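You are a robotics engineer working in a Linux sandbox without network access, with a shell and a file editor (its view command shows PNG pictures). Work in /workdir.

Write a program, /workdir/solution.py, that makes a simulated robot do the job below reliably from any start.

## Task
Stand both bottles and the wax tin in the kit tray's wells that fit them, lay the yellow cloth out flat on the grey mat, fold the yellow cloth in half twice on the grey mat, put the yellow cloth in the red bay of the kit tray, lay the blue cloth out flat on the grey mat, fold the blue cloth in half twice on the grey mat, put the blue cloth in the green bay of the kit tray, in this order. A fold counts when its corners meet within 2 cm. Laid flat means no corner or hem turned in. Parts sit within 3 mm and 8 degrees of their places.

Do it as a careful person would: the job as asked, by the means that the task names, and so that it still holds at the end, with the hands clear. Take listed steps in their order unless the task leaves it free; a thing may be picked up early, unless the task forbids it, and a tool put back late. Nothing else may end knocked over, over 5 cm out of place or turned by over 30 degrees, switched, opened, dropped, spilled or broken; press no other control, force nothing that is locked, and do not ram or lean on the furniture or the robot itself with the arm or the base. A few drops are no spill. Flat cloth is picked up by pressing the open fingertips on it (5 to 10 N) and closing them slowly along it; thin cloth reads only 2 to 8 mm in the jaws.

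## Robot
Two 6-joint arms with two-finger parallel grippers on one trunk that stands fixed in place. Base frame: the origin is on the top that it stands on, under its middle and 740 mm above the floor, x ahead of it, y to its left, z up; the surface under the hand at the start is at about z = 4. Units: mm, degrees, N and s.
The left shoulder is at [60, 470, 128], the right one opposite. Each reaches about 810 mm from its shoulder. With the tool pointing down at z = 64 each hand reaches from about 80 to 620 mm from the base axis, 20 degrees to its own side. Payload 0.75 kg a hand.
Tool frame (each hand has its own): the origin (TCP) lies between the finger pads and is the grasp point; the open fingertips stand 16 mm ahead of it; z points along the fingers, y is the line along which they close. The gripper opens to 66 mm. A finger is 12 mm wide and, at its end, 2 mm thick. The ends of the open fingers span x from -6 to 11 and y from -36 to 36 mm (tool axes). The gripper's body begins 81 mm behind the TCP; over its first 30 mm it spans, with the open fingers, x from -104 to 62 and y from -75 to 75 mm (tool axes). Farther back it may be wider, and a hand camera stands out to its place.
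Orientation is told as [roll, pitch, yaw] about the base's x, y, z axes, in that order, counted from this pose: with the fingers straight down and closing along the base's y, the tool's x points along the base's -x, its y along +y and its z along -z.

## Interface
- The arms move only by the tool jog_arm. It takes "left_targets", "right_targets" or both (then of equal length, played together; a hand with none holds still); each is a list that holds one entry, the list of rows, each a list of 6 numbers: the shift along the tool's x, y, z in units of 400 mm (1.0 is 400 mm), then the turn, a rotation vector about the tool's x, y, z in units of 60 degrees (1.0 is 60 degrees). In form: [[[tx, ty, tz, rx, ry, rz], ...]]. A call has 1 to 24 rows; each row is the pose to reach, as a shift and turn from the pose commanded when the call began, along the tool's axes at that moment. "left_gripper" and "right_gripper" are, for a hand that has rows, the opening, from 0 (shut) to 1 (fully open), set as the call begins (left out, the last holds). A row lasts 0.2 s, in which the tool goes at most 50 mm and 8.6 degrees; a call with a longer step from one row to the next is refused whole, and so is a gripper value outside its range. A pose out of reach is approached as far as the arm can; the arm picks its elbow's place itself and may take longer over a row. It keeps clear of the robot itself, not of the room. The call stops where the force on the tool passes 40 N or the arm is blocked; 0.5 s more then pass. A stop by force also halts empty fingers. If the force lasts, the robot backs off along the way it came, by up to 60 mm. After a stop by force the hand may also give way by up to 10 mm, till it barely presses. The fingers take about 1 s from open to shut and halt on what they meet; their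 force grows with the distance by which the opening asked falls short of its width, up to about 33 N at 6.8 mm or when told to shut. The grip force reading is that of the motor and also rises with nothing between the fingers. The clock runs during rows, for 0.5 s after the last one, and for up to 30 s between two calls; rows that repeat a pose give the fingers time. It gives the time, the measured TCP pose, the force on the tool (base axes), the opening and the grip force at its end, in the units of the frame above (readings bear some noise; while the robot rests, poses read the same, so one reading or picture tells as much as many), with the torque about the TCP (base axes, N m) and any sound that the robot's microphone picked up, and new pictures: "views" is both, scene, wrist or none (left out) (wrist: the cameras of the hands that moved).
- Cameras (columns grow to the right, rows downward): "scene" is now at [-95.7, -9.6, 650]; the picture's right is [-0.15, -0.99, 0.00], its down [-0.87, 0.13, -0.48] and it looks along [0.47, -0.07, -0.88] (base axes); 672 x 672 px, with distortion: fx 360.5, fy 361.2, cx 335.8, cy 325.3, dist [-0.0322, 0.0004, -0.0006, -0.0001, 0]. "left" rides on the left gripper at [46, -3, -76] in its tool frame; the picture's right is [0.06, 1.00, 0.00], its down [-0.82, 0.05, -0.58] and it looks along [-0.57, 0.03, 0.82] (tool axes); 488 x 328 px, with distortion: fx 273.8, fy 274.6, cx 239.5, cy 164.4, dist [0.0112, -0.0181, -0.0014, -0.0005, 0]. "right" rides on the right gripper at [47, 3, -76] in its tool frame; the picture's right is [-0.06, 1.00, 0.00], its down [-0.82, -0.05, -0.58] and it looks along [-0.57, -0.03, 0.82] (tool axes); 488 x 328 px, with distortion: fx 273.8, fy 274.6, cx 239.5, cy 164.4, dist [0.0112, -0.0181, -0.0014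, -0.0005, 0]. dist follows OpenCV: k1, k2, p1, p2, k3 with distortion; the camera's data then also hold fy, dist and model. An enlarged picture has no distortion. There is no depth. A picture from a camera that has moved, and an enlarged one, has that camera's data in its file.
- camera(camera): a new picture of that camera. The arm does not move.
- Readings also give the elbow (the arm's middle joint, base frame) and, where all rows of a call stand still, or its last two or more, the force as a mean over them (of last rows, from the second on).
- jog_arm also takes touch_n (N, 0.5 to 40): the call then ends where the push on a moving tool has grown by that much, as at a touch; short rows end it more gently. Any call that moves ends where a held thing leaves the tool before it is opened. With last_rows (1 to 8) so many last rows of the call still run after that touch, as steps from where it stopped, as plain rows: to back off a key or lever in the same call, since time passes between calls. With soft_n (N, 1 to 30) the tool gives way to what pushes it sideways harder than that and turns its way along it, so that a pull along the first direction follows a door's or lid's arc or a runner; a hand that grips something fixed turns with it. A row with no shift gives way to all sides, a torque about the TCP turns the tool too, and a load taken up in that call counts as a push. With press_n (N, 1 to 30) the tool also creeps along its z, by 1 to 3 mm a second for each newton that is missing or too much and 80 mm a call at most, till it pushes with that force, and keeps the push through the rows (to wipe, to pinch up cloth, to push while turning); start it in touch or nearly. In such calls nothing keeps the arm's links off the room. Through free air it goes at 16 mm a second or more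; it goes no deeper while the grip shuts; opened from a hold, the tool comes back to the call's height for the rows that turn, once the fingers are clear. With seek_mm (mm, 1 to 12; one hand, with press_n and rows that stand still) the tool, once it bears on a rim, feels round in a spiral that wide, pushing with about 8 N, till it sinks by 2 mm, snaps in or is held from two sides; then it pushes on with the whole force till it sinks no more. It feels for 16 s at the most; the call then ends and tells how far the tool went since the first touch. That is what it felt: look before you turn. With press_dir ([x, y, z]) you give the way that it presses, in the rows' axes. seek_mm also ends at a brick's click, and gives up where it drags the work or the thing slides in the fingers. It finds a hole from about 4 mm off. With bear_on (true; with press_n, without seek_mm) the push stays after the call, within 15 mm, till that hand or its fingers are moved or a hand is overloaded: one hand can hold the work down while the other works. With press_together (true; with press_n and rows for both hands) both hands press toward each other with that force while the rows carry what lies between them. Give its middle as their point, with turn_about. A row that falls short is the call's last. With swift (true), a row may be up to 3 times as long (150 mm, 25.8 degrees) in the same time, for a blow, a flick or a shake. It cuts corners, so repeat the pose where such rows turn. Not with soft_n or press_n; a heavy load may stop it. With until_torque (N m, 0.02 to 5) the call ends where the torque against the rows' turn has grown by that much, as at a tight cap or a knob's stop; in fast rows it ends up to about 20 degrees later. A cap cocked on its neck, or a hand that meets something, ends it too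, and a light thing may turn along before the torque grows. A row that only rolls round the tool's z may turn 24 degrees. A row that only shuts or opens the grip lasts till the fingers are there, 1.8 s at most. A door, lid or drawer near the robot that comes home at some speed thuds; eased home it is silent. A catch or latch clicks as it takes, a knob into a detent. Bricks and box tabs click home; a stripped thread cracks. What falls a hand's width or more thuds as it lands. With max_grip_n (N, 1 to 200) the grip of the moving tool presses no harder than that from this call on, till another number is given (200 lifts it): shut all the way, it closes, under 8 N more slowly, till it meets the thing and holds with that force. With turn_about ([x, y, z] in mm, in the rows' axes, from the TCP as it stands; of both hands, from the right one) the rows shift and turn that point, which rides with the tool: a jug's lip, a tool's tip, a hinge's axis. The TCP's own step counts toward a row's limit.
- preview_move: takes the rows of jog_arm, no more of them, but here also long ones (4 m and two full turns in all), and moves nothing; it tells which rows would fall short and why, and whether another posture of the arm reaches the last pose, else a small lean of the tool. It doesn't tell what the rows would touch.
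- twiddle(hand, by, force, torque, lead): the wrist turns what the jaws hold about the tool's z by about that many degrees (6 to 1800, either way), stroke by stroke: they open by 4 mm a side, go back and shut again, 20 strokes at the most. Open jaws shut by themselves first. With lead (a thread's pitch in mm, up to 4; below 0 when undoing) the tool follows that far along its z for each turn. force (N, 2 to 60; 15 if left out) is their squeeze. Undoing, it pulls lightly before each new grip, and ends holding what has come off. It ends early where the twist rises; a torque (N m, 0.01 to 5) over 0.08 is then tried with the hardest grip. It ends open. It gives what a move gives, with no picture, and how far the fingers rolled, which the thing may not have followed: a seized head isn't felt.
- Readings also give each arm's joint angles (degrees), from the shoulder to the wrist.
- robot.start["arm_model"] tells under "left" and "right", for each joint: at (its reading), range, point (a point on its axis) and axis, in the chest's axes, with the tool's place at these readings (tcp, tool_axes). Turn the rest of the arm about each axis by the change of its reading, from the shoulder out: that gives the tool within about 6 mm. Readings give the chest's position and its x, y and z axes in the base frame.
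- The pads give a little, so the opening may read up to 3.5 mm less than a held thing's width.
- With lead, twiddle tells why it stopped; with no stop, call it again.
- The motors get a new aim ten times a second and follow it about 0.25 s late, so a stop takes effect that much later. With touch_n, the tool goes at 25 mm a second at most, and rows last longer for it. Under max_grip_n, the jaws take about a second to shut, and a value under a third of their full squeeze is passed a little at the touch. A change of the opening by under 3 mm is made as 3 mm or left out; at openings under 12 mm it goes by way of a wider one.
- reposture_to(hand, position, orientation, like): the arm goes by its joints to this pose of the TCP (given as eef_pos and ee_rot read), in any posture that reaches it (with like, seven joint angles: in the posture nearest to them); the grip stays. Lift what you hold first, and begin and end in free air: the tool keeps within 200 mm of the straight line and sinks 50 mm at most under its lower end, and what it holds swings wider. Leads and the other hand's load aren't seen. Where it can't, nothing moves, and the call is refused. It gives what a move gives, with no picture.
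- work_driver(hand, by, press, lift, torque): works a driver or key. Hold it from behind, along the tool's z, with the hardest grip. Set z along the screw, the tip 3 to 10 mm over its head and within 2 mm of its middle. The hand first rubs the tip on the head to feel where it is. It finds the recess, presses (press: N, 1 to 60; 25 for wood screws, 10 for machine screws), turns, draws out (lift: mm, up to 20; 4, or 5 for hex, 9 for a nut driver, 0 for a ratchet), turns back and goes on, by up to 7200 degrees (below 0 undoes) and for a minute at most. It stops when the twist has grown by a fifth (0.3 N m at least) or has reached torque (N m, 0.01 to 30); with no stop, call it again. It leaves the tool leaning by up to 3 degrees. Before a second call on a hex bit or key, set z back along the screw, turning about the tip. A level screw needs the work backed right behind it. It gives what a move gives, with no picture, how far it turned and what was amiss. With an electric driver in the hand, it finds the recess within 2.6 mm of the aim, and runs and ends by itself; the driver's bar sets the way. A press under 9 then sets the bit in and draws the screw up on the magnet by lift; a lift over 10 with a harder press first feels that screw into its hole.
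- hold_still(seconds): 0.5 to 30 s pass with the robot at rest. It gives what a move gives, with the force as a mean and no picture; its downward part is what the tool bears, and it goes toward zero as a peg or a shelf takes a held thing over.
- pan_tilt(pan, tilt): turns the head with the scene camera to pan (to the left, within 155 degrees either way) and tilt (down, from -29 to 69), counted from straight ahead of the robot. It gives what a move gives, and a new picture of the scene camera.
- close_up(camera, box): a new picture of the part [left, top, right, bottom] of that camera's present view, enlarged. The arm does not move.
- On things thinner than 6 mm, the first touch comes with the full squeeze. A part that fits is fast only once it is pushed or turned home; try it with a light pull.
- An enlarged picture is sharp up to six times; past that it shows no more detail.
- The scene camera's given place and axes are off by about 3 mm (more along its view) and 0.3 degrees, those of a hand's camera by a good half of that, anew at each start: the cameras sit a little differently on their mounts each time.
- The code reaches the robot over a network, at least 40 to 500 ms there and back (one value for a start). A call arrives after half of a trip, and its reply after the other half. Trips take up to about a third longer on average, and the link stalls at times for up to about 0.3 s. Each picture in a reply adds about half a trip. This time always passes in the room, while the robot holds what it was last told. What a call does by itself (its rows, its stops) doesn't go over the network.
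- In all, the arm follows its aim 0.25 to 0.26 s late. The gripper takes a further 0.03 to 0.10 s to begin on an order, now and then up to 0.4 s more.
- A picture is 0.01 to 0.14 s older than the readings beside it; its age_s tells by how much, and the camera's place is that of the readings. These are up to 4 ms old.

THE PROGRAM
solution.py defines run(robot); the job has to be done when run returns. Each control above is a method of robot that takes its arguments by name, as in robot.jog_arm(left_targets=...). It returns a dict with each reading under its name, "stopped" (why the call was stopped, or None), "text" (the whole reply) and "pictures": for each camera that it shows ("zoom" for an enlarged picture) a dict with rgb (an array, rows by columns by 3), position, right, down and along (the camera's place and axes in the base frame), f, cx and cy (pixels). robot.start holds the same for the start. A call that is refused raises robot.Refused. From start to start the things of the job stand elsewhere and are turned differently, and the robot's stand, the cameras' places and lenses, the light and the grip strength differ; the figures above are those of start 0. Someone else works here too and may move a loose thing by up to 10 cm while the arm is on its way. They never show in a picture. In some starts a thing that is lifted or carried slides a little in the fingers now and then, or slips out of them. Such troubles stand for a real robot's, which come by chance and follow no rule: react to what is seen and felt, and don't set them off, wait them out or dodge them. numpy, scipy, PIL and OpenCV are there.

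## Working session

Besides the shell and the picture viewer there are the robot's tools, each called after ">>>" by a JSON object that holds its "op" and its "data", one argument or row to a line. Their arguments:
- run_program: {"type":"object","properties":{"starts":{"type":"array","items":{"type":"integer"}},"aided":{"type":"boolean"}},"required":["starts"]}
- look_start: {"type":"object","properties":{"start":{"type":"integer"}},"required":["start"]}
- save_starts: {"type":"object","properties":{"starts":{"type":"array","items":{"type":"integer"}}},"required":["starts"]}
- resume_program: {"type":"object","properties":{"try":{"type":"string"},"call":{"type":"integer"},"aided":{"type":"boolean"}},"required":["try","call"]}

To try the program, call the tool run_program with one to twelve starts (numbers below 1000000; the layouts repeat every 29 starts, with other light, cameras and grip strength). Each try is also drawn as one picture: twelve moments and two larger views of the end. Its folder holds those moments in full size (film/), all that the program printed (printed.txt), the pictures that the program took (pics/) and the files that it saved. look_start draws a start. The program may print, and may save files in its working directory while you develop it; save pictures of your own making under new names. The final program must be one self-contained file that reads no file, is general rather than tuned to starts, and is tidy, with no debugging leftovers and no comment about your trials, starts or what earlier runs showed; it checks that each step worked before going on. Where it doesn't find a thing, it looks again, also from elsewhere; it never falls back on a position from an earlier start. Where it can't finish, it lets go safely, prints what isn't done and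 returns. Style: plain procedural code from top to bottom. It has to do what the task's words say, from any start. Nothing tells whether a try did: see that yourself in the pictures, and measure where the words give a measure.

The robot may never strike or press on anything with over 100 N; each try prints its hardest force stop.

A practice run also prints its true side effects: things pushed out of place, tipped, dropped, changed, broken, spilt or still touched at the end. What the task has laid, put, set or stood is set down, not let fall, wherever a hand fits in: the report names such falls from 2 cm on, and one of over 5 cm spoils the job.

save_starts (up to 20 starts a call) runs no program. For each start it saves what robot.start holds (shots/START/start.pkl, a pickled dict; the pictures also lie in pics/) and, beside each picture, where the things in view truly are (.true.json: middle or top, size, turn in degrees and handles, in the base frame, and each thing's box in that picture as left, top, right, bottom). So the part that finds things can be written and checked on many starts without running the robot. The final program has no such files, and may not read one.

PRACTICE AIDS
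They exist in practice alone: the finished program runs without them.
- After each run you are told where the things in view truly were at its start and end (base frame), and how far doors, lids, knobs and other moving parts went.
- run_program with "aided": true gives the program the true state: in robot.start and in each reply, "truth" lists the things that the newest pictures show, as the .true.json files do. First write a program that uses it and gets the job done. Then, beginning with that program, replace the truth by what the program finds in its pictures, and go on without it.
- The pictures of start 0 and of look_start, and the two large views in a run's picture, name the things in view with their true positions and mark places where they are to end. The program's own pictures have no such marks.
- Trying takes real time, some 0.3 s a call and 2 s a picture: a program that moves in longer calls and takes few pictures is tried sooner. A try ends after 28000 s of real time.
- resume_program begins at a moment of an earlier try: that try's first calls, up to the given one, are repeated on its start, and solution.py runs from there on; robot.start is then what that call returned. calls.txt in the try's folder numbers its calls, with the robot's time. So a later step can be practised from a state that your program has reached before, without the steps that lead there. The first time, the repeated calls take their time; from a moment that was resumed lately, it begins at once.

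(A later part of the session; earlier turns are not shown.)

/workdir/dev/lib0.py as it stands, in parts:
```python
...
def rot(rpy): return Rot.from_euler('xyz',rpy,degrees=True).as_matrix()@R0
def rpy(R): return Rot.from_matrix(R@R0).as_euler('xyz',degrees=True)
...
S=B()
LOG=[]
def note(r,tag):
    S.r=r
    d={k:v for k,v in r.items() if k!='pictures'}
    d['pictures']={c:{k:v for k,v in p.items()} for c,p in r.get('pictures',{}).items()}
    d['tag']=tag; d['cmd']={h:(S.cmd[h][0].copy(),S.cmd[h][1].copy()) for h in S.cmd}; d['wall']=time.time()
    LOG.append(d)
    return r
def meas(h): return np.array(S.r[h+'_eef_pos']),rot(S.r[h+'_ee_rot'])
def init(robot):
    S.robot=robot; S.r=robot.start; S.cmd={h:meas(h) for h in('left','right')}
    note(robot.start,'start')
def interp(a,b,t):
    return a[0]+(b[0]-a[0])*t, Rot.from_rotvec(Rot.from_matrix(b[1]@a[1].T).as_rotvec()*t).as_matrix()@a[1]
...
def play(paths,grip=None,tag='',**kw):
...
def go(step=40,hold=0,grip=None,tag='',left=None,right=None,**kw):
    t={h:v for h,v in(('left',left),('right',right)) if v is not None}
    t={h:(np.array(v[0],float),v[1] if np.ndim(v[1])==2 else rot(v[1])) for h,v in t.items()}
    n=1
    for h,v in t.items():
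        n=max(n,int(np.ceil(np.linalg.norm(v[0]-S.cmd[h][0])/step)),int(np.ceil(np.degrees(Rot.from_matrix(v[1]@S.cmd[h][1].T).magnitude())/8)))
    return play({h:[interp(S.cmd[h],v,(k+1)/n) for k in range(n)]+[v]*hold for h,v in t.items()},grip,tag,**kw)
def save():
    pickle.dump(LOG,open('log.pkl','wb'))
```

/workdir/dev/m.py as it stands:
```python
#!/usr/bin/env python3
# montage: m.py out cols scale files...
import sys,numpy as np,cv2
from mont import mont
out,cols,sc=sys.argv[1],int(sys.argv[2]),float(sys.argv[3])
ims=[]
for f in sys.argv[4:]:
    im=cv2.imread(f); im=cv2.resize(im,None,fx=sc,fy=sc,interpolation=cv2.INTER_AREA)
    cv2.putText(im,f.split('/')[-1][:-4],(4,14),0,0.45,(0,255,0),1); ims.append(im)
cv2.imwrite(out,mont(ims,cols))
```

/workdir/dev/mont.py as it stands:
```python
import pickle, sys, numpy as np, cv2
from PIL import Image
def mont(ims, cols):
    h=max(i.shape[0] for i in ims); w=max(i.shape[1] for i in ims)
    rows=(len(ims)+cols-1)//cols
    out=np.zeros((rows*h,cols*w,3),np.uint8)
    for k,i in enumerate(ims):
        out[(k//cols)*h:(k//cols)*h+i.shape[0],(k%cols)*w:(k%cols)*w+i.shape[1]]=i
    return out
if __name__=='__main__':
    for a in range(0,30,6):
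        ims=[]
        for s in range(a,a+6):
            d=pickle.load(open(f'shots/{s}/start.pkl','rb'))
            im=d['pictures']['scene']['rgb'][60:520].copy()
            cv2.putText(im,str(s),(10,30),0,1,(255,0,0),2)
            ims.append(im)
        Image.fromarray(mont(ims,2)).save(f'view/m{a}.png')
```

View /workdir/view/a.png

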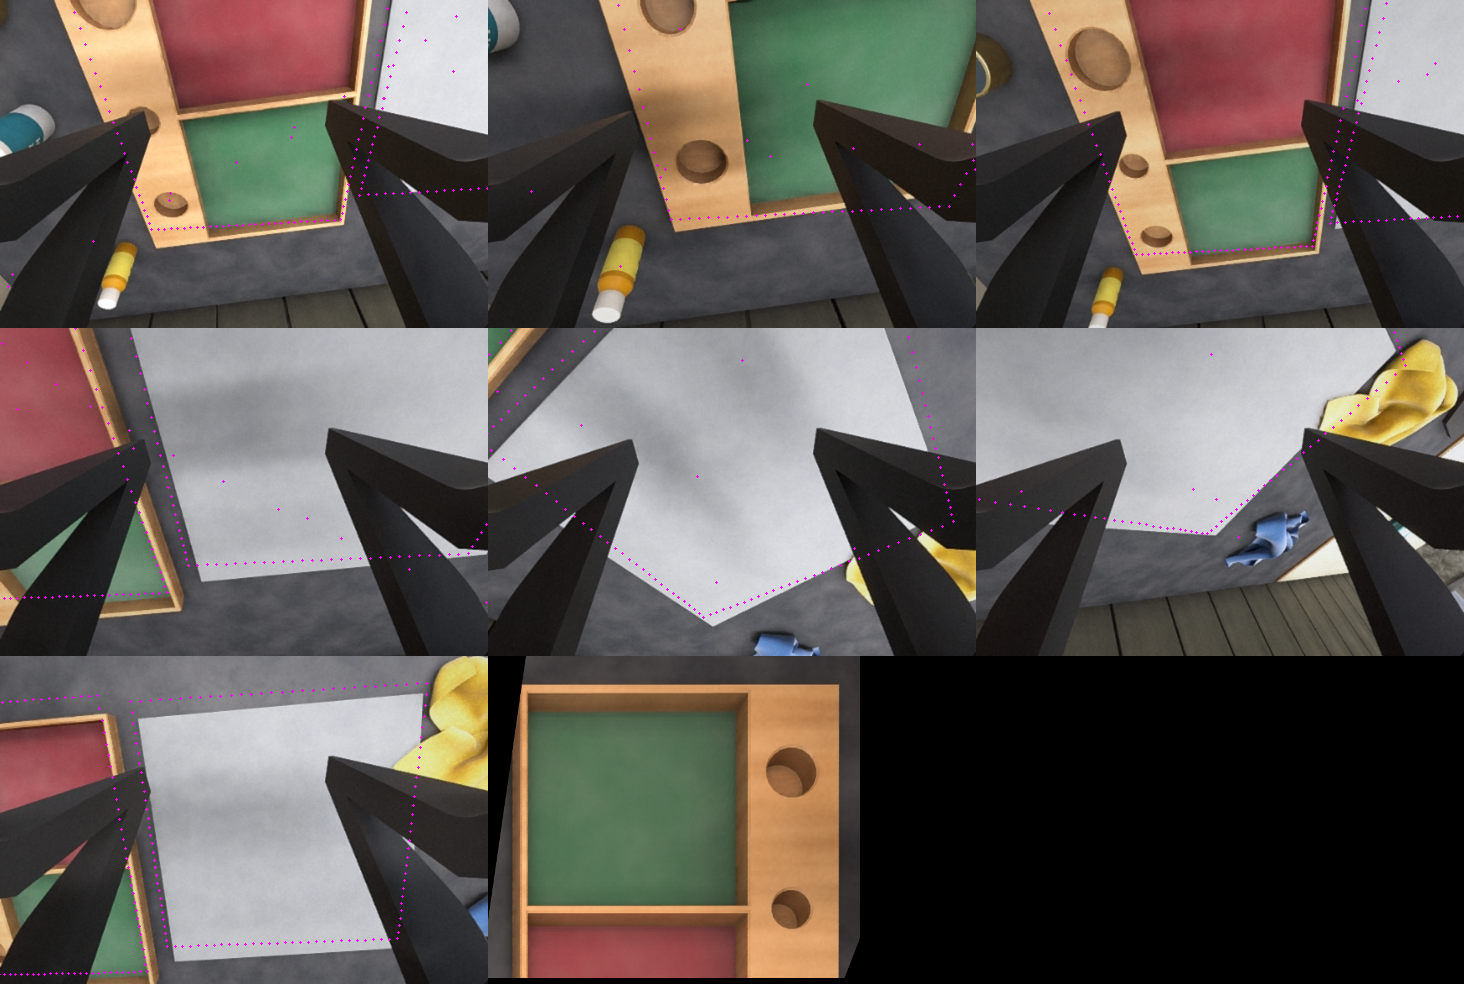

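```bash
cd /workdir; python3 - <<'E'
s=open('dev/lib0.py').read()
s=s.replace("LOG=[]\n","LOG=[]\nTXT=open('log.txt','w')\ndef print(*a):\n    TXT.write(' '.join(str(x) for x in a)+'\\n'); TXT.flush()\n")
s+='''
def truth(name):
    for d in LOG[::-1]:
        for t in d.get('truth') or []:
            if t['name']==name: return t
def snap(box=(170,170,500,500),tag='snap'):
    r=note(S.robot.close_up(camera='scene',box=list(box)),tag)
    for t in r.get('truth') or []:
        if 'cloth' in t['name']: print('   ',tag,t['name'],t['own_corners'],t['lies_open'],t['top_z'])
    return r
def still(h,n,**kw): return play({h:[S.cmd[h]]*n},**kw)
'''
open('dev/lib0.py','w').write(s)
E
cat > dev/e2.py <<'E'
def run(robot):
    init(robot)
    go(left=([250,420,260],[0,0,0]),right=([330,-450,300],[0,0,0]),tag='away')
    note(robot.pan_tilt(pan=0,tilt=48),'pt')
    snap()
    c=np.array([260,122,7.])+[-8,18,0]
    go(left=([c[0],c[1],70],[0,0,20]),tag='over',grip={'left':0.6},views='wrist')
    go(left=([c[0],c[1],40],[0,0,20]),tag='over')
    go(left=([c[0],c[1],5],[0,0,20]),tag='touch',touch_n=4,step=5,views='wrist')
    still('left',4,tag='press',press_n=7)
    still('left',8,tag='press',press_n=7,grip={'left':0},views='wrist')
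    go(left=([c[0],c[1],100],[0,0,20]),tag='up',views='wrist',step=20)
    snap()
    go(left=([330,120,300],[0,-45,-45]),tag='up',step=25)
    snap((170,50,500,380))
    go(left=([400,50,450],[0,-80,-45]),tag='up',step=25,views='both')
    snap((170,50,500,380))
    go(left=([450,0,300],[0,-60,-45]),tag='dn',step=25)
    go(left=([200,150,40],[0,0,-45]),tag='drag',step=15)
    snap()
    still('left',5,tag='open',grip={'left':0.6})
    go(left=([200,250,260],[0,0,0]),tag='away')
    snap()
    save()
E
cat dev/lib0.py dev/e2.py > solution.py
```

```text
(no output)
```

>>> {"op": "run_program", "data": {
  "starts": [0],
  "aided": true
}}

```text
start 0: the program crashed; ended at 11 s after 6 calls; force stops 0; side effects: ck yellow is still touched; picture: runs/005_start0/film.png
truly, at the start (base frame, mm): white polish bottle middle [347.0, -538.0, 55.0], turned 105.0 degrees; lemon oil bottle middle [552.0, -510.0, 43.0], turned 119.0 degrees; wax tin middle [234.0, -532.0, 17.0], turned -158.0 degrees; yellow cloth middle [217.0, 231.0, 16.0], its own corners [[189.0, 257.0, 2.0], [171.0, 189.0, 36.0], [260.0, 122.0, 7.0], [281.0, 345.0, 5.0]], 40% lying open; grey mat top [345.0, -10.0, 4.0], turned -90.0 degrees; red bay of the kit tray top [267.0, -297.0, 5.0], turned -90.0 degrees; blue cloth middle [496.0, 291.0, 15.0], its own corners [[422.0, 325.0, 1.0], [485.0, 272.0, 1.0], [597.0, 255.0, 1.0], [527.0, 289.0, 33.0]], 23% lying open; green bay of the kit tray top [444.0, -297.0, 5.0], turned -90.0 degrees; kit tray middle [355.0, -330.0, 12.0], turned -90.0 degrees
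truly, at the end (base frame, mm): white polish bottle middle [347.0, -538.0, 55.0], turned 105.0 degrees; lemon oil bottle middle [552.0, -510.0, 43.0], turned 119.0 degrees; wax tin middle [234.0, -532.0, 17.0], turned -158.0 degrees; yellow cloth middle [217.0, 231.0, 16.0], its own corners [[189.0, 257.0, 2.0], [171.0, 189.0, 36.0], [260.0, 121.0, 4.0], [281.0, 345.0, 5.0]], 40% lying open; grey mat top [345.0, -10.0, 4.0], turned -90.0 degrees; red bay of the kit tray top [267.0, -297.0, 5.0], turned -90.0 degrees; blue cloth middle [496.0, 291.0, 15.0], its own corners [[422.0, 325.0, 1.0], [485.0, 272.0, 1.0], [597.0, 255.0, 1.0], [527.0, 289.0, 33.0]], 23% lying open; green bay of the kit tray top [444.0, -297.0, 5.0], turned -90.0 degrees; kit tray middle [355.0, -330.0, 12.0], turned -90.0 degrees
Traceback (most recent call last):
  File "solution.py", line 77, in run
    go(left=([c[0],c[1],5],[0,0,20]),tag='touch',touch_n=4,step=5,views='wrist')
    ~~^^^^^^^^^^^^^^^^^^^^^^^^^^^^^^^^^^^^^^^^^^^^^^^^^^^^^^^^^^^^^^^^^^^^^^^^^^
  File "solution.py", line 55, in go
    return play({h:[interp(S.cmd[h],v,(k+1)/n) for k in range(n)]+[v]*hold for h,v in t.items()},grip,tag,**kw)
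  File "solution.py", line 45, in play
    print(r['text'][:600] if False else '', end='')
    ~~~~~^^^^^^^^^^^^^^^^^^^^^^^^^^^^^^^^^^^^^^^^^^
TypeError: print() got an unexpected keyword argument 'end'
```

```bash
cd /workdir; sed -i "/if False else/d" dev/lib0.py; cat dev/lib0.py dev/e2.py > solution.py
```

```text
(no output)
```

>>> {"op": "run_program", "data": {
  "starts": [0],
  "aided": true
}}

```text
start 0: the program ran to its end; ended at 45 s after 21 calls; force stops 0; side effects: none; picture: runs/006_start0/film.png
truly, at the start (base frame, mm): white polish bottle middle [347.0, -538.0, 55.0], turned 105.0 degrees; lemon oil bottle middle [552.0, -510.0, 43.0], turned 119.0 degrees; wax tin middle [234.0, -532.0, 17.0], turned -158.0 degrees; yellow cloth middle [217.0, 231.0, 16.0], its own corners [[189.0, 257.0, 2.0], [171.0, 189.0, 36.0], [260.0, 122.0, 7.0], [281.0, 345.0, 5.0]], 40% lying open; grey mat top [345.0, -10.0, 4.0], turned -90.0 degrees; red bay of the kit tray top [267.0, -297.0, 5.0], turned -90.0 degrees; blue cloth middle [496.0, 291.0, 15.0], its own corners [[422.0, 325.0, 1.0], [485.0, 272.0, 1.0], [597.0, 255.0, 1.0], [527.0, 289.0, 33.0]], 23% lying open; green bay of the kit tray top [444.0, -297.0, 5.0], turned -90.0 degrees; kit tray middle [355.0, -330.0, 12.0], turned -90.0 degrees
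truly, at the end (base frame, mm): white polish bottle middle [347.0, -538.0, 55.0], turned 105.0 degrees; lemon oil bottle middle [552.0, -510.0, 43.0], turned 119.0 degrees; wax tin middle [234.0, -532.0, 17.0], turned -158.0 degrees; yellow cloth middle [217.0, 230.0, 16.0], its own corners [[189.0, 257.0, 2.0], [170.0, 188.0, 36.0], [257.0, 123.0, 7.0], [281.0, 344.0, 6.0]], 40% lying open; grey mat top [345.0, -10.0, 4.0], turned -90.0 degrees; red bay of the kit tray top [267.0, -297.0, 5.0], turned -90.0 degrees; blue cloth middle [496.0, 291.0, 15.0], its own corners [[422.0, 325.0, 1.0], [485.0, 272.0, 1.0], [597.0, 255.0, 1.0], [527.0, 289.0, 33.0]], 23% lying open; green bay of the kit tray top [444.0, -297.0, 5.0], turned -90.0 degrees; kit tray middle [355.0, -330.0, 12.0], turned -90.0 degrees
```

```bash
cd /workdir; R=$(ls -d runs/* | tail -1); cat $R/log.txt; ls $R/pics/*.png;  python3 dev/m.py view/a.png 3 0.7 $R/pics/*zoom.png; python3 dev/m.py view/b.png 3 1 $R/pics/*left.png
```

```text
[away] t=2.7 wall=1.3 n=10 stopped=None
    left pos [251.2 419.2 261.8] err [ 1.2 -0.8  1.8] rerr [-0.8 -0.7 -0. ] F [6.1, -1.4, 4.1] gap 65.9 0.1
    right pos [ 331.5 -449.5  297. ] err [ 1.5  0.5 -3. ] rerr [ 0.2  0.2 -0. ] F [6.3, 0.6, 2.1] gap 65.9 0.0
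    snap yellow cloth [[189.0, 257.0, 2.0], [171.0, 189.0, 36.0], [260.0, 122.0, 7.0], [281.0, 345.0, 5.0]] 0.4 56.0
    snap blue cloth [[422.0, 325.0, 1.0], [485.0, 272.0, 1.0], [597.0, 255.0, 1.0], [527.0, 289.0, 33.0]] 0.23 48.0
[over] t=7.5 wall=1.7 n=9 stopped=None
    left pos [250.3 145.3  71.5] err [-1.7  5.3  1.5] rerr [ 0.1 -0.1 -0.1] F [-4.5, 8.3, -0.3] gap 40.0 0.1
[over] t=8.7 wall=0.5 n=1 stopped=None
    left pos [253.7 139.8  47.9] err [ 1.7 -0.2  7.9] rerr [-0.6 -0.6 -0.1] F [0.8, -1.7, 3.7] gap 40.0 0.1
[touch] t=11.0 wall=2.3 n=7 stopped=stopped in row 7 (left hand): the force on the tool changed by as much as was asked; the commanded pose now lies on the row's line, as far along as the tool got
    left pos [255.  138.2  20.8] err [ 3.  -1.8 15.8] rerr [-0.8 -0.7  0.1] F [0.6, 0.5, 0.8] gap 40.0 0.4
[press] t=12.8 wall=2.6 n=4 stopped=None
    left pos [254.7 138.1  20.4] err [-0.3 -0.1 -0.4] rerr [-0.1 -0.   0.1] F [-2.6, 6.0, 12.2] gap 38.5 0.0
[press] t=20.1 wall=17.4 n=8 stopped=None
    left pos [254.9 136.8  20.7] err [-0.1 -1.4 -0.1] rerr [-0.5 -0.2  0.1] F [0.3, 0.1, 10.9] gap 0.7 3.2
[up] t=22.3 wall=4.0 n=4 stopped=stopped in row 4 (left hand): the held thing left the tool; the commanded pose is now the measured one
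    left pos [249.3 144.6  74.9] err [ -2.7   4.6 -25.1] rerr [1.4 0.7 0.1] F [-1.4, 0.4, 0.2] gap 0.0 0.0
    snap yellow cloth [[189.0, 257.0, 2.0], [170.0, 188.0, 36.0], [257.0, 123.0, 7.0], [281.0, 344.0, 6.0]] 0.4 55.0
    snap blue cloth [[422.0, 325.0, 1.0], [485.0, 272.0, 1.0], [597.0, 255.0, 1.0], [527.0, 289.0, 33.0]] 0.23 48.0
[up] t=25.8 wall=1.3 n=10 stopped=None
    left pos [328.8 121.5 288.3] err [ -1.2   1.5 -11.7] rerr [1.2 0.7 0.1] F [-0.1, -1.3, -5.3] gap 0.0 0.0
    snap yellow cloth [[189.0, 257.0, 2.0], [170.0, 188.0, 36.0], [257.0, 123.0, 7.0], [281.0, 344.0, 6.0]] 0.4 55.0
    snap blue cloth [[422.0, 325.0, 1.0], [485.0, 272.0, 1.0], [597.0, 255.0, 1.0], [527.0, 289.0, 33.0]] 0.23 48.0
[up] t=28.7 wall=2.2 n=8 stopped=None
    left pos [398.   51.8 445. ] err [-2.   1.8 -5. ] rerr [ 0.5  0.7 -0.2] F [-5.6, 8.2, -4.7] gap 0.0 0.1
    snap yellow cloth [[189.0, 257.0, 2.0], [170.0, 188.0, 36.0], [257.0, 123.0, 7.0], [281.0, 344.0, 6.0]] 0.4 55.0
    snap blue cloth [[422.0, 325.0, 1.0], [485.0, 272.0, 1.0], [597.0, 255.0, 1.0], [527.0, 289.0, 33.0]] 0.23 48.0
[dn] t=31.8 wall=1.0 n=7 stopped=None
    left pos [446.6   1.1 298.8] err [-3.4  1.1 -1.2] rerr [-0.1  0.4 -0.2] F [-8.6, 10.8, -6.1] gap 0.0 0.0
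[drag] t=37.5 wall=2.4 n=24 stopped=None
    left pos [230.7 131.9  73.3] err [ 2.9 -1.4  4.4] rerr [-0.8 -0.5  0.1] F [0.8, 1.5, 3.0] gap 0.0 0.1
[drag] t=39.0 wall=1.0 n=3 stopped=None
    left pos [202.9 149.2  44.4] err [ 2.9 -0.8  4.4] rerr [-0.8 -0.8  0.1] F [0.6, -0.5, 3.7] gap 0.0 0.0
    snap yellow cloth [[189.0, 257.0, 2.0], [170.0, 188.0, 36.0], [257.0, 123.0, 7.0], [281.0, 344.0, 6.0]] 0.4 55.0
    snap blue cloth [[422.0, 325.0, 1.0], [485.0, 272.0, 1.0], [597.0, 255.0, 1.0], [527.0, 289.0, 33.0]] 0.23 48.0
[open] t=42.0 wall=1.1 n=5 stopped=None
    left pos [201.5 149.9  42.5] err [ 1.5 -0.1  2.5] rerr [-0.4 -0.3  0.2] F [-1.3, 2.8, 1.6] gap 40.0 0.1
[away] t=44.4 wall=1.1 n=7 stopped=None
    left pos [198.9 250.1 253.2] err [-1.1  0.1 -6.8] rerr [ 0.3  0.2 -0.4] F [-1.1, 0.8, -6.3] gap 40.0 0.1
    snap yellow cloth [[189.0, 257.0, 2.0], [170.0, 188.0, 36.0], [257.0, 123.0, 7.0], [281.0, 344.0, 6.0]] 0.4 55.0
    snap blue cloth [[422.0, 325.0, 1.0], [485.0, 272.0, 1.0], [597.0, 255.0, 1.0], [527.0, 289.0, 33.0]] 0.23 48.0
runs/006_start0/pics/000_left.png
runs/006_start0/pics/000_right.png
runs/006_start0/pics/000_scene.png
runs/006_start0/pics/002_scene.png
runs/006_start0/pics/003_zoom.png
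runs/006_start0/pics/004_left.png
runs/006_start0/pics/006_left.png
runs/006_start0/pics/009_left.png
runs/006_start0/pics/011_left.png
runs/006_start0/pics/012_zoom.png
runs/006_start0/pics/015_zoom.png
runs/006_start0/pics/016_left.png
runs/006_start0/pics/016_scene.png
runs/006_start0/pics/017_zoom.png
runs/006_start0/pics/022_zoom.png
runs/006_start0/pics/026_zoom.png
```

View /workdir/view/b.png

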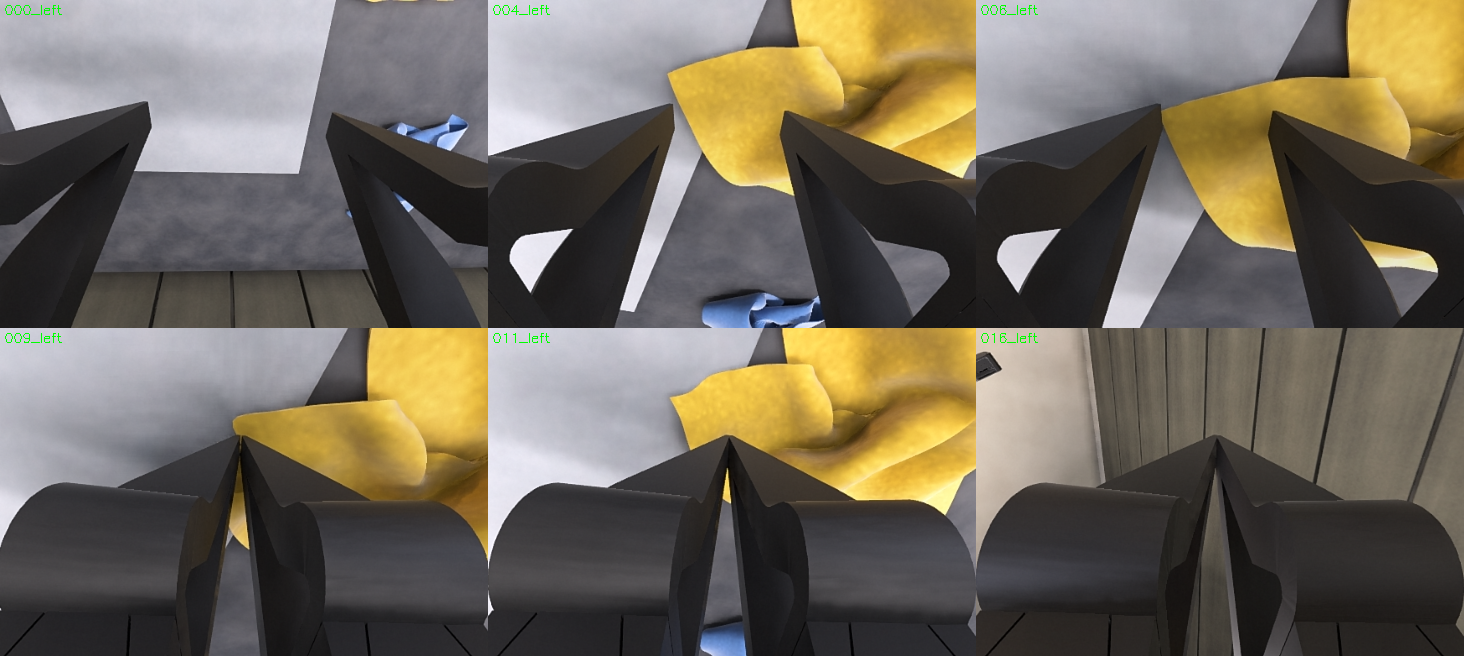

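```bash
cd /workdir; python3 - <<'E'
import pickle
L=pickle.load(open('runs/006_start0/log.pkl','rb'))
for d in L[7:10]:
    print(d['tag'],[l for l in d['text'].split('\n') if not l.startswith(('right','chest','head'))]); print([k for k in d])
E
```

```text
press ['time: 12.8', 'left_eef_pos: [254.7, 138.1, 20.4]', 'left_ee_rot: [-1.1, -0.4, 20.2]', 'left_ft_force: [-2.6, 6.0, 12.2]', 'left_mean force: [0.98, -0.56, 10.2]', 'left_torque: [-0.43, -0.12, -0.02]', 'left_finger_gap: 38.5', 'left_gripper_force: 0.0', 'left_joint angles: [59.7, 16.1, 0.0, 110.7, -0.2, 52.0, 79.9]', 'left_elbow: [131.1, 349.0, 400.1]', "left joints allow a turn about the tool's z of: [250.0, -90.0]"]
['stopped', 'text', 'time', 'left_eef_pos', 'left_ee_rot', 'left_ft_force', 'left_mean force', 'left_torque', 'left_finger_gap', 'left_gripper_force', 'left_joint angles', 'left_elbow', 'right_eef_pos', 'right_ee_rot', 'right_ft_force', 'right_mean force', 'right_torque', 'right_finger_gap', 'right_gripper_force', 'right_joint angles', 'right_elbow', "left joints allow a turn about the tool's z of", 'chest position', 'chest axes', 'head pan, tilt', 'truth', 'pictures', 'tag', 'cmd', 'wall']
press ['time: 20.1', 'left_eef_pos: [254.9, 136.8, 20.7]', 'left_ee_rot: [-1.5, -0.4, 20.2]', 'left_ft_force: [0.3, 0.1, 10.9]', 'left_mean force: [0.23, 0.26, 10.51]', 'left_torque: [0.08, 0.09, -0.04]', 'left_finger_gap: 0.7', 'left_gripper_force: 3.2', 'left_joint angles: [59.7, 16.1, 0.0, 110.7, -0.1, 51.7, 79.9]', 'left_elbow: [131.1, 349.0, 400.1]', "left joints allow a turn about the tool's z of: [250.0, -90.0]"]
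['stopped', 'text', 'time', 'left_eef_pos', 'left_ee_rot', 'left_ft_force', 'left_mean force', 'left_torque', 'left_finger_gap', 'left_gripper_force', 'left_joint angles', 'left_elbow', 'right_eef_pos', 'right_ee_rot', 'right_ft_force', 'right_mean force', 'right_torque', 'right_finger_gap', 'right_gripper_force', 'right_joint angles', 'right_elbow', "left joints allow a turn about the tool's z of", 'chest position', 'chest axes', 'head pan, tilt', 'truth', 'pictures', 'tag', 'cmd', 'wall']
up ['time: 22.3', 'left_eef_pos: [249.3, 144.6, 74.9]', 'left_ee_rot: [1.6, 0.2, 20.1]', 'left_ft_force: [-1.4, 0.4, 0.2]', 'left_torque: [0.12, 0.0, -0.01]', 'left_finger_gap: 0.0', 'left_gripper_force: 0.0', 'left_joint angles: [59.8, 10.9, 0.0, 106.3, 0.0, 64.5, 79.9]', 'left_elbow: [118.2, 371.0, 411.1]', "left joints allow a turn about the tool's z of: [250.0, -90.0]", 'stopped in row 4 (left hand): the held thing left the tool; the commanded pose is now the measured one']
['stopped', 'text', 'time', 'left_eef_pos', 'left_ee_rot', 'left_ft_force', 'left_torque', 'left_finger_gap', 'left_gripper_force', 'left_joint angles', 'left_elbow', 'right_eef_pos', 'right_ee_rot', 'right_ft_force', 'right_torque', 'right_finger_gap', 'right_gripper_force', 'right_joint angles', 'right_elbow', "left joints allow a turn about the tool's z of", 'chest position', 'chest axes', 'head pan, tilt', 'stopped in row 4 (left hand)', 'truth', 'pictures', 'tag', 'cmd', 'wall']
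```

```bash
cd /workdir; cat > dev/kin0.py <<'E'
J=[0,1,3,4,5,6]
def rodr(a,t):
    K=np.array([[0,-a[2],a[1]],[a[2],0,-a[0]],[-a[1],a[0],0]])
    return np.eye(3)+np.sin(t)*K+(1-np.cos(t))*K@K
class Arm:
    def __init__(s,start,h):
        m=start['arm_model'][h]; c=np.array(start['chest position'])
        s.at=np.array(m['at'])[J]; s.pt=np.array(m['point'])[J]+c
        ax=np.array(m['axis'])[J]; s.ax=ax/np.linalg.norm(ax,axis=1)[:,None]
        s.tcp=np.array(m['tcp'])+c; s.R=Rot.from_matrix(np.array(m['tool_axes']).T).as_matrix()
        s.rng=np.array(m['range'])[J]
    def fk(s,q,full=False):
        R=np.eye(3); t=np.zeros(3); pts=[];axs=[]
        for j in range(6):
            pts.append(R@s.pt[j]+t); axs.append(R@s.ax[j])
            Rj=rodr(s.ax[j],np.radians(q[j]-s.at[j]))
            t=t+R@(s.pt[j]-Rj@s.pt[j]); R=R@Rj
        if full: return R@s.tcp+t,R@s.R,np.array(pts),np.array(axs)
        return R@s.tcp+t,R@s.R
    def ik(s,p,R,q):
        q=np.array(q,float)
        for _ in range(60):
            a,b,pts,axs=s.fk(q,True)
            e=np.r_[p-a,200*Rot.from_matrix(R@b.T).as_rotvec()]
            if np.linalg.norm(e)<0.05: return q,True
            Jm=np.vstack([np.cross(axs,a-pts).T,200*axs.T])
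            d=np.degrees(np.linalg.solve(Jm.T@Jm+25*np.eye(6),Jm.T@e))
            q=np.clip(q+d*min(1,15/np.abs(d).max()),s.rng[:,0]+3,s.rng[:,1]-3)
        return q,False
def joints(h): return np.array(S.r[h+'_joint angles'])[J]
def reach(h,p,R,frm=None,q=None):
    a=frm or S.cmd[h]; q=joints(h) if q is None else q
    for t in np.linspace(0,1,9)[1:]:
        q2,ok=S.arm[h].ik(*interp(a,(np.array(p,float),R),t),q)
        if not ok or q2[2]<12 or abs(q2[4])<12: return False
        q=q2
    return True
E
cat > dev/e3.py <<'E'
def run(robot):
    init(robot); S.arm={h:Arm(robot.start,h) for h in('left','right')}
    go(left=([200,420,260],[0,0,0]),right=([330,-450,300],[0,0,0]),tag='away')
    note(robot.pan_tilt(pan=-10,tilt=50),'pt')
    snap((170,190,570,490))
    snap((350,230,560,440))
    mat=np.array(truth('grey mat')['top'])
    rng=np.random.default_rng(int(abs(robot.start['left_eef_pos'][1])*10))
    cam=np.array([46,0,-76.]); al=np.array([-.57,0,.82])
    for h,sg in(('right',-1),('left',1)):
        n=0
        while n<26:
            p=np.array([rng.uniform(150,560),sg*rng.uniform(-50,450),rng.uniform(150,380) if rng.random()<.6 else rng.uniform(140,180)])
            R=rot([rng.normal()*18,rng.normal()*22,rng.uniform(-130,130)])
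            c=p+R@cam; d=R@al
            if d[2]>-.55: continue
            hit=c+d*(-c[2]/d[2])
            tgt=mat+[0,-170 if h=='right' else 0,0]
            if abs(hit[0]-tgt[0])>110 or abs(hit[1]-tgt[1])>(220 if h=='right' else 100): continue
            if np.linalg.norm(p-S.cmd[h][0])>300 and n: continue
            if not reach(h,p,R): continue
            go(**{h:(p,R)},tag='cal',views='wrist',hold=2); n+=1
        go(**{h:([200,sg*420,300],[0,0,0])},tag='away')
    save()
E
cat dev/lib0.py dev/kin0.py dev/e3.py > solution.py
```

```text
(no output)
```

>>> {"op": "run_program", "data": {
  "starts": [1,2,3,4,6,7],
  "aided": true
}}

```text
start 1: the program crashed; ended at 4 s after 4 calls; force stops 0; side effects: none; picture: runs/007_start1/film.png
truly, at the start (base frame, mm): white polish bottle middle [180.0, -535.0, 55.0], turned 179.0 degrees; lemon oil bottle middle [386.0, -569.0, 43.0], turned -100.0 degrees; wax tin middle [266.0, -517.0, 17.0], turned 173.0 degrees; yellow cloth middle [287.0, 342.0, 17.0], its own corners [[278.0, 355.0, 1.0], [223.0, 269.0, 18.0], [318.0, 224.0, 1.0], [360.0, 449.0, 5.0]], 41% lying open; grey mat top [395.0, -10.0, 4.0], turned -90.0 degrees; red bay of the kit tray top [317.0, -297.0, 5.0], turned -90.0 degrees; blue cloth middle [554.0, 245.0, 14.0], its own corners [[470.0, 299.0, 1.0], [526.0, 255.0, 1.0], [649.0, 195.0, 1.0], [645.0, 319.0, 1.0]], 30% lying open; green bay of the kit tray top [494.0, -297.0, 5.0], turned -90.0 degrees; kit tray middle [405.0, -330.0, 12.0], turned -90.0 degrees
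truly, at the end (base frame, mm): white polish bottle middle [180.0, -535.0, 55.0], turned 179.0 degrees; lemon oil bottle middle [386.0, -569.0, 43.0], turned -100.0 degrees; wax tin middle [266.0, -517.0, 17.0], turned 173.0 degrees; yellow cloth middle [287.0, 342.0, 17.0], its own corners [[278.0, 355.0, 1.0], [223.0, 269.0, 18.0], [318.0, 224.0, 1.0], [360.0, 449.0, 5.0]], 41% lying open; grey mat top [395.0, -10.0, 4.0], turned -90.0 degrees; red bay of the kit tray top [317.0, -297.0, 5.0], turned -90.0 degrees; blue cloth middle [554.0, 245.0, 14.0], its own corners [[470.0, 299.0, 1.0], [526.0, 255.0, 1.0], [649.0, 195.0, 1.0], [645.0, 319.0, 1.0]], 30% lying open; green bay of the kit tray top [494.0, -297.0, 5.0], turned -90.0 degrees; kit tray middle [405.0, -330.0, 12.0], turned -90.0 degrees
Traceback (most recent call last):
  File "solution.py", line 125, in run
    if not reach(h,p,R): continue
           ~~~~~^^^^^^^
  File "solution.py", line 99, in reach
    a=frm or S.cmd[h]; q=joints(h) if q is None else q
                         ~~~~~~^^^
  File "solution.py", line 97, in joints
    def joints(h): return np.array(S.r[h+'_joint angles'])[J]
                                   ~~~^^^^^^^^^^^^^^^^^^^
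KeyError: 'right_joint angles'

start 2: the program crashed; ended at 5 s after 4 calls; force stops 0; side effects: none; picture: runs/007_start2/film.png
truly, at the start (base frame, mm): white polish bottle middle [421.0, -581.0, 55.0], turned -85.0 degrees; lemon oil bottle middle [308.0, -534.0, 43.0], turned -30.0 degrees; wax tin middle [533.0, -538.0, 17.0], turned -53.0 degrees; yellow cloth middle [279.0, 255.0, 16.0], its own corners [[252.0, 277.0, 1.0], [199.0, 187.0, 2.0], [284.0, 133.0, 27.0], [386.0, 299.0, 4.0]], 40% lying open; grey mat top [395.0, -10.0, 4.0], turned -90.0 degrees; red bay of the kit tray top [316.0, -297.0, 5.0], turned -90.0 degrees; blue cloth middle [582.0, 227.0, 14.0], its own corners [[503.0, 284.0, 1.0], [554.0, 233.0, 1.0], [691.0, 173.0, 1.0], [640.0, 319.0, 1.0]], 32% lying open; green bay of the kit tray top [493.0, -297.0, 5.0], turned -90.0 degrees; kit tray middle [405.0, -330.0, 12.0], turned -90.0 degrees
truly, at the end (base frame, mm): white polish bottle middle [421.0, -581.0, 55.0], turned -85.0 degrees; lemon oil bottle middle [308.0, -534.0, 43.0], turned -30.0 degrees; wax tin middle [533.0, -538.0, 17.0], turned -53.0 degrees; yellow cloth middle [279.0, 255.0, 16.0], its own corners [[252.0, 277.0, 1.0], [199.0, 187.0, 2.0], [284.0, 133.0, 27.0], [386.0, 299.0, 4.0]], 40% lying open; grey mat top [395.0, -10.0, 4.0], turned -90.0 degrees; red bay of the kit tray top [316.0, -297.0, 5.0], turned -90.0 degrees; blue cloth middle [582.0, 227.0, 14.0], its own corners [[503.0, 284.0, 1.0], [554.0, 233.0, 1.0], [691.0, 173.0, 1.0], [640.0, 319.0, 1.0]], 32% lying open; green bay of the kit tray top [493.0, -297.0, 5.0], turned -90.0 degrees; kit tray middle [405.0, -330.0, 12.0], turned -90.0 degrees
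Traceback (most recent call last):
  File "solution.py", line 125, in run
    if not reach(h,p,R): continue
           ~~~~~^^^^^^^
  File "solution.py", line 99, in reach
    a=frm or S.cmd[h]; q=joints(h) if q is None else q
                         ~~~~~~^^^
  File "solution.py", line 97, in joints
    def joints(h): return np.array(S.r[h+'_joint angles'])[J]
                                   ~~~^^^^^^^^^^^^^^^^^^^
KeyError: 'right_joint angles'

start 3: the program crashed; ended at 4 s after 4 calls; force stops 0; side effects: none; picture: runs/007_start3/film.png
truly, at the start (base frame, mm): white polish bottle middle [267.0, -634.0, 55.0], turned 23.0 degrees; lemon oil bottle middle [460.0, -589.0, 43.0], turned 18.0 degrees; wax tin middle [583.0, -597.0, 17.0], turned -161.0 degrees; yellow cloth middle [246.0, 256.0, 15.0], its own corners [[248.0, 259.0, 1.0], [169.0, 234.0, 30.0], [237.0, 137.0, 1.0], [350.0, 284.0, 2.0]], 39% lying open; grey mat top [395.0, -60.0, 4.0], turned -90.0 degrees; red bay of the kit tray top [316.0, -347.0, 5.0], turned -90.0 degrees; blue cloth middle [548.0, 212.0, 15.0], its own corners [[459.0, 218.0, 1.0], [532.0, 197.0, 1.0], [639.0, 176.0, 1.0], [615.0, 298.0, 1.0]], 29% lying open; green bay of the kit tray top [493.0, -347.0, 5.0], turned -90.0 degrees; kit tray middle [405.0, -380.0, 12.0], turned -90.0 degrees
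truly, at the end (base frame, mm): white polish bottle middle [267.0, -634.0, 55.0], turned 23.0 degrees; lemon oil bottle middle [460.0, -589.0, 43.0], turned 18.0 degrees; wax tin middle [583.0, -597.0, 17.0], turned -161.0 degrees; yellow cloth middle [246.0, 256.0, 15.0], its own corners [[248.0, 259.0, 1.0], [169.0, 234.0, 30.0], [237.0, 137.0, 1.0], [350.0, 284.0, 2.0]], 39% lying open; grey mat top [395.0, -60.0, 4.0], turned -90.0 degrees; red bay of the kit tray top [316.0, -347.0, 5.0], turned -90.0 degrees; blue cloth middle [548.0, 212.0, 15.0], its own corners [[459.0, 218.0, 1.0], [532.0, 197.0, 1.0], [639.0, 176.0, 1.0], [615.0, 298.0, 1.0]], 29% lying open; green bay of the kit tray top [493.0, -347.0, 5.0], turned -90.0 degrees; kit tray middle [405.0, -380.0, 12.0], turned -90.0 degrees
Traceback (most recent call last):
  File "solution.py", line 125, in run
    if not reach(h,p,R): continue
           ~~~~~^^^^^^^
  File "solution.py", line 99, in reach
    a=frm or S.cmd[h]; q=joints(h) if q is None else q
                         ~~~~~~^^^
  File "solution.py", line 97, in joints
    def joints(h): return np.array(S.r[h+'_joint angles'])[J]
                                   ~~~^^^^^^^^^^^^^^^^^^^
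KeyError: 'right_joint angles'

start 4: the program crashed; ended at 4 s after 4 calls; force stops 0; side effects: none; picture: runs/007_start4/film.png
truly, at the start (base frame, mm): white polish bottle middle [380.0, -519.0, 55.0], turned 83.0 degrees; lemon oil bottle middle [202.0, -551.0, 43.0], turned 93.0 degrees; wax tin middle [645.0, -528.0, 17.0], turned -30.0 degrees; yellow cloth middle [286.0, 326.0, 14.0], its own corners [[270.0, 340.0, 1.0], [186.0, 272.0, 2.0], [279.0, 204.0, 1.0], [377.0, 380.0, 1.0]], 43% lying open; grey mat top [395.0, -10.0, 4.0], turned -90.0 degrees; red bay of the kit tray top [316.0, -297.0, 5.0], turned -90.0 degrees; blue cloth middle [549.0, 260.0, 17.0], its own corners [[480.0, 307.0, 1.0], [532.0, 247.0, 1.0], [611.0, 166.0, 1.0], [550.0, 234.0, 42.0]], 25% lying open; green bay of the kit tray top [493.0, -297.0, 5.0], turned -90.0 degrees; kit tray middle [405.0, -330.0, 12.0], turned -90.0 degrees
truly, at the end (base frame, mm): white polish bottle middle [380.0, -519.0, 55.0], turned 83.0 degrees; lemon oil bottle middle [202.0, -551.0, 43.0], turned 93.0 degrees; wax tin middle [645.0, -528.0, 17.0], turned -30.0 degrees; yellow cloth middle [286.0, 326.0, 14.0], its own corners [[270.0, 340.0, 1.0], [186.0, 272.0, 2.0], [279.0, 204.0, 1.0], [377.0, 380.0, 1.0]], 43% lying open; grey mat top [395.0, -10.0, 4.0], turned -90.0 degrees; red bay of the kit tray top [316.0, -297.0, 5.0], turned -90.0 degrees; blue cloth middle [549.0, 260.0, 17.0], its own corners [[480.0, 307.0, 1.0], [532.0, 247.0, 1.0], [611.0, 166.0, 1.0], [550.0, 234.0, 42.0]], 25% lying open; green bay of the kit tray top [493.0, -297.0, 5.0], turned -90.0 degrees; kit tray middle [405.0, -330.0, 12.0], turned -90.0 degrees
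Traceback (most recent call last):
  File "solution.py", line 125, in run
    if not reach(h,p,R): continue
           ~~~~~^^^^^^^
  File "solution.py", line 99, in reach
    a=frm or S.cmd[h]; q=joints(h) if q is None else q
                         ~~~~~~^^^
  File "solution.py", line 97, in joints
    def joints(h): return np.array(S.r[h+'_joint angles'])[J]
                                   ~~~^^^^^^^^^^^^^^^^^^^
KeyError: 'right_joint angles'

start 6: the program crashed; ended at 4 s after 4 calls; force stops 0; side effects: none; picture: runs/007_start6/film.png
truly, at the start (base frame, mm): white polish bottle middle [371.0, -511.0, 55.0], turned -114.0 degrees; lemon oil bottle middle [472.0, -568.0, 43.0], turned 166.0 degrees; wax tin middle [204.0, -515.0, 17.0], turned -61.0 degrees; yellow cloth middle [264.0, 292.0, 15.0], its own corners [[224.0, 283.0, 1.0], [223.0, 194.0, 2.0], [325.0, 186.0, 8.0], [317.0, 374.0, 1.0]], 42% lying open; grey mat top [395.0, -10.0, 4.0], turned -90.0 degrees; red bay of the kit tray top [316.0, -297.0, 5.0], turned -90.0 degrees; blue cloth middle [568.0, 302.0, 15.0], its own corners [[482.0, 286.0, 1.0], [562.0, 287.0, 1.0], [677.0, 333.0, 1.0], [564.0, 417.0, 1.0]], 32% lying open; green bay of the kit tray top [493.0, -297.0, 5.0], turned -90.0 degrees; kit tray middle [405.0, -330.0, 12.0], turned -90.0 degrees
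truly, at the end (base frame, mm): white polish bottle middle [371.0, -511.0, 55.0], turned -114.0 degrees; lemon oil bottle middle [472.0, -568.0, 43.0], turned 166.0 degrees; wax tin middle [204.0, -515.0, 17.0], turned -61.0 degrees; yellow cloth middle [264.0, 292.0, 15.0], its own corners [[224.0, 283.0, 1.0], [223.0, 194.0, 2.0], [325.0, 186.0, 8.0], [317.0, 374.0, 1.0]], 42% lying open; grey mat top [395.0, -10.0, 4.0], turned -90.0 degrees; red bay of the kit tray top [316.0, -297.0, 5.0], turned -90.0 degrees; blue cloth middle [568.0, 302.0, 15.0], its own corners [[482.0, 286.0, 1.0], [562.0, 287.0, 1.0], [677.0, 333.0, 1.0], [564.0, 417.0, 1.0]], 32% lying open; green bay of the kit tray top [493.0, -297.0, 5.0], turned -90.0 degrees; kit tray middle [405.0, -330.0, 12.0], turned -90.0 degrees
Traceback (most recent call last):
  File "solution.py", line 125, in run
    if not reach(h,p,R): continue
           ~~~~~^^^^^^^
  File "solution.py", line 99, in reach
    a=frm or S.cmd[h]; q=joints(h) if q is None else q
                         ~~~~~~^^^
  File "solution.py", line 97, in joints
    def joints(h): return np.array(S.r[h+'_joint angles'])[J]
                                   ~~~^^^^^^^^^^^^^^^^^^^
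KeyError: 'right_joint angles'

start 7: the program crashed; ended at 5 s after 4 calls; force stops 0; side effects: none; picture: runs/007_start7/film.png
truly, at the start (base frame, mm): white polish bottle middle [375.0, -566.0, 55.0], turned -136.0 degrees; lemon oil bottle middle [516.0, -588.0, 43.0], turned 52.0 degrees; wax tin middle [211.0, -581.0, 17.0], turned 179.0 degrees; yellow cloth middle [177.0, 240.0, 17.0], its own corners [[174.0, 234.0, 1.0], [105.0, 203.0, 21.0], [241.0, 139.0, 1.0], [244.0, 333.0, 1.0]], 37% lying open; grey mat top [345.0, -60.0, 4.0], turned -90.0 degrees; red bay of the kit tray top [266.0, -347.0, 5.0], turned -90.0 degrees; blue cloth middle [478.0, 209.0, 13.0], its own corners [[403.0, 249.0, 3.0], [473.0, 192.0, 0.0], [562.0, 168.0, 1.0], [550.0, 290.0, 14.0]], 26% lying open; green bay of the kit tray top [443.0, -347.0, 5.0], turned -90.0 degrees; kit tray middle [355.0, -380.0, 12.0], turned -90.0 degrees
truly, at the end (base frame, mm): white polish bottle middle [375.0, -566.0, 55.0], turned -136.0 degrees; lemon oil bottle middle [516.0, -588.0, 43.0], turned 52.0 degrees; wax tin middle [211.0, -581.0, 17.0], turned 179.0 degrees; yellow cloth middle [177.0, 240.0, 17.0], its own corners [[174.0, 234.0, 1.0], [105.0, 203.0, 21.0], [241.0, 139.0, 1.0], [244.0, 333.0, 1.0]], 37% lying open; grey mat top [345.0, -60.0, 4.0], turned -90.0 degrees; red bay of the kit tray top [266.0, -347.0, 5.0], turned -90.0 degrees; blue cloth middle [478.0, 209.0, 13.0], its own corners [[403.0, 249.0, 3.0], [473.0, 192.0, 0.0], [562.0, 168.0, 1.0], [550.0, 290.0, 14.0]], 26% lying open; green bay of the kit tray top [443.0, -347.0, 5.0], turned -90.0 degrees; kit tray middle [355.0, -380.0, 12.0], turned -90.0 degrees
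Traceback (most recent call last):
  File "solution.py", line 125, in run
    if not reach(h,p,R): continue
           ~~~~~^^^^^^^
  File "solution.py", line 99, in reach
    a=frm or S.cmd[h]; q=joints(h) if q is None else q
                         ~~~~~~^^^
  File "solution.py", line 97, in joints
    def joints(h): return np.array(S.r[h+'_joint angles'])[J]
                                   ~~~^^^^^^^^^^^^^^^^^^^
KeyError: 'right_joint angles'
```

```bash
cd /workdir; ls -lt --time-style=full-iso runs | head; python3 - <<'E'
import pickle,glob,time
for f in sorted(glob.glob('runs/*/log.pkl'))[-6:]:
    L=pickle.load(open(f,'rb')); print(f,len(L),time.strftime('%X',time.gmtime(L[0]['wall'])),time.strftime('%X',time.gmtime(L[-1]['wall'])),[d['stopped'] for d in L if d['stopped']])
E
df -h /workdir
```

```text
total 40
drwxr-xr-x 4 agent agent 4096 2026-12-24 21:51:15.684329289 +0000 007_start7
drwxr-xr-x 4 agent agent 4096 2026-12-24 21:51:15.320329289 +0000 007_start6
drwxr-xr-x 4 agent agent 4096 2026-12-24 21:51:15.260329289 +0000 007_start1
drwxr-xr-x 4 agent agent 4096 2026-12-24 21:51:10.396329289 +0000 007_start3
drwxr-xr-x 4 agent agent 4096 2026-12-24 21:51:07.356329289 +0000 007_start2
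drwxr-xr-x 4 agent agent 4096 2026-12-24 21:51:06.152329289 +0000 007_start4
drwxr-xr-x 4 agent agent 4096 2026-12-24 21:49:01.688329289 +0000 006_start0
drwxr-xr-x 4 agent agent 4096 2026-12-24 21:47:40.124329289 +0000 005_start0
drwxr-xr-x 4 agent agent 4096 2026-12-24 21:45:28.248329289 +0000 004_start0
runs/004_start0/log.pkl 19 21:44:53 21:45:22 ["stopped in row 9 (right hand): the force on the tool changed by as much as was asked; the commanded pose now lies on the row's line, as far along as the tool got"]
runs/006_start0/log.pkl 22 21:48:06 21:48:54 ["stopped in row 7 (left hand): the force on the tool changed by as much as was asked; the commanded pose now lies on the row's line, as far along as the tool got", 'stopped in row 4 (left hand): the held thing left the tool; the commanded pose is now the measured one']
Filesystem      Size  Used Avail Use% Mounted on
/dev/vda        252G  1.6G   80G   2% /
```

```bash
cd /workdir; sed -i "s/^    S.r=r$/    if 'left_eef_pos' in r: S.r=r/" dev/lib0.py; cat dev/lib0.py dev/kin0.py dev/e3.py > solution.py; python3 - <<'E'
exec(open('dev/lib0.py').read().replace("TXT=open('log.txt','w')","import sys; TXT=sys.stdout")+open('dev/kin0.py').read())
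L=pickle.load(open('runs/006_start0/log.pkl','rb'))
A=Arm(L[0],'left')
for d in L[::3]:
    if 'left_eef_pos' in d:
        p,R=A.fk(np.array(d['left_joint angles'])[J]); print(np.round(p-d['left_eef_pos'],1),np.round(rpy(R)-d['left_ee_rot'],1))
S.r=L[0]; S.arm={'left':A}; S.cmd={'left':meas('left')}
print(reach('left',[400,100,200],rot([0,0,0])))
E
```

```text
[0.1 0.2 0.1] [-0.  0.  0.]
[-0.6  0.2  0.1] [ 0.   0.  -0.1]
[-0.2  0.4 -0.2] [0.1 0.1 0.1]
[0.1 0.2 0.6] [ 0. -0.  0.]
True
```

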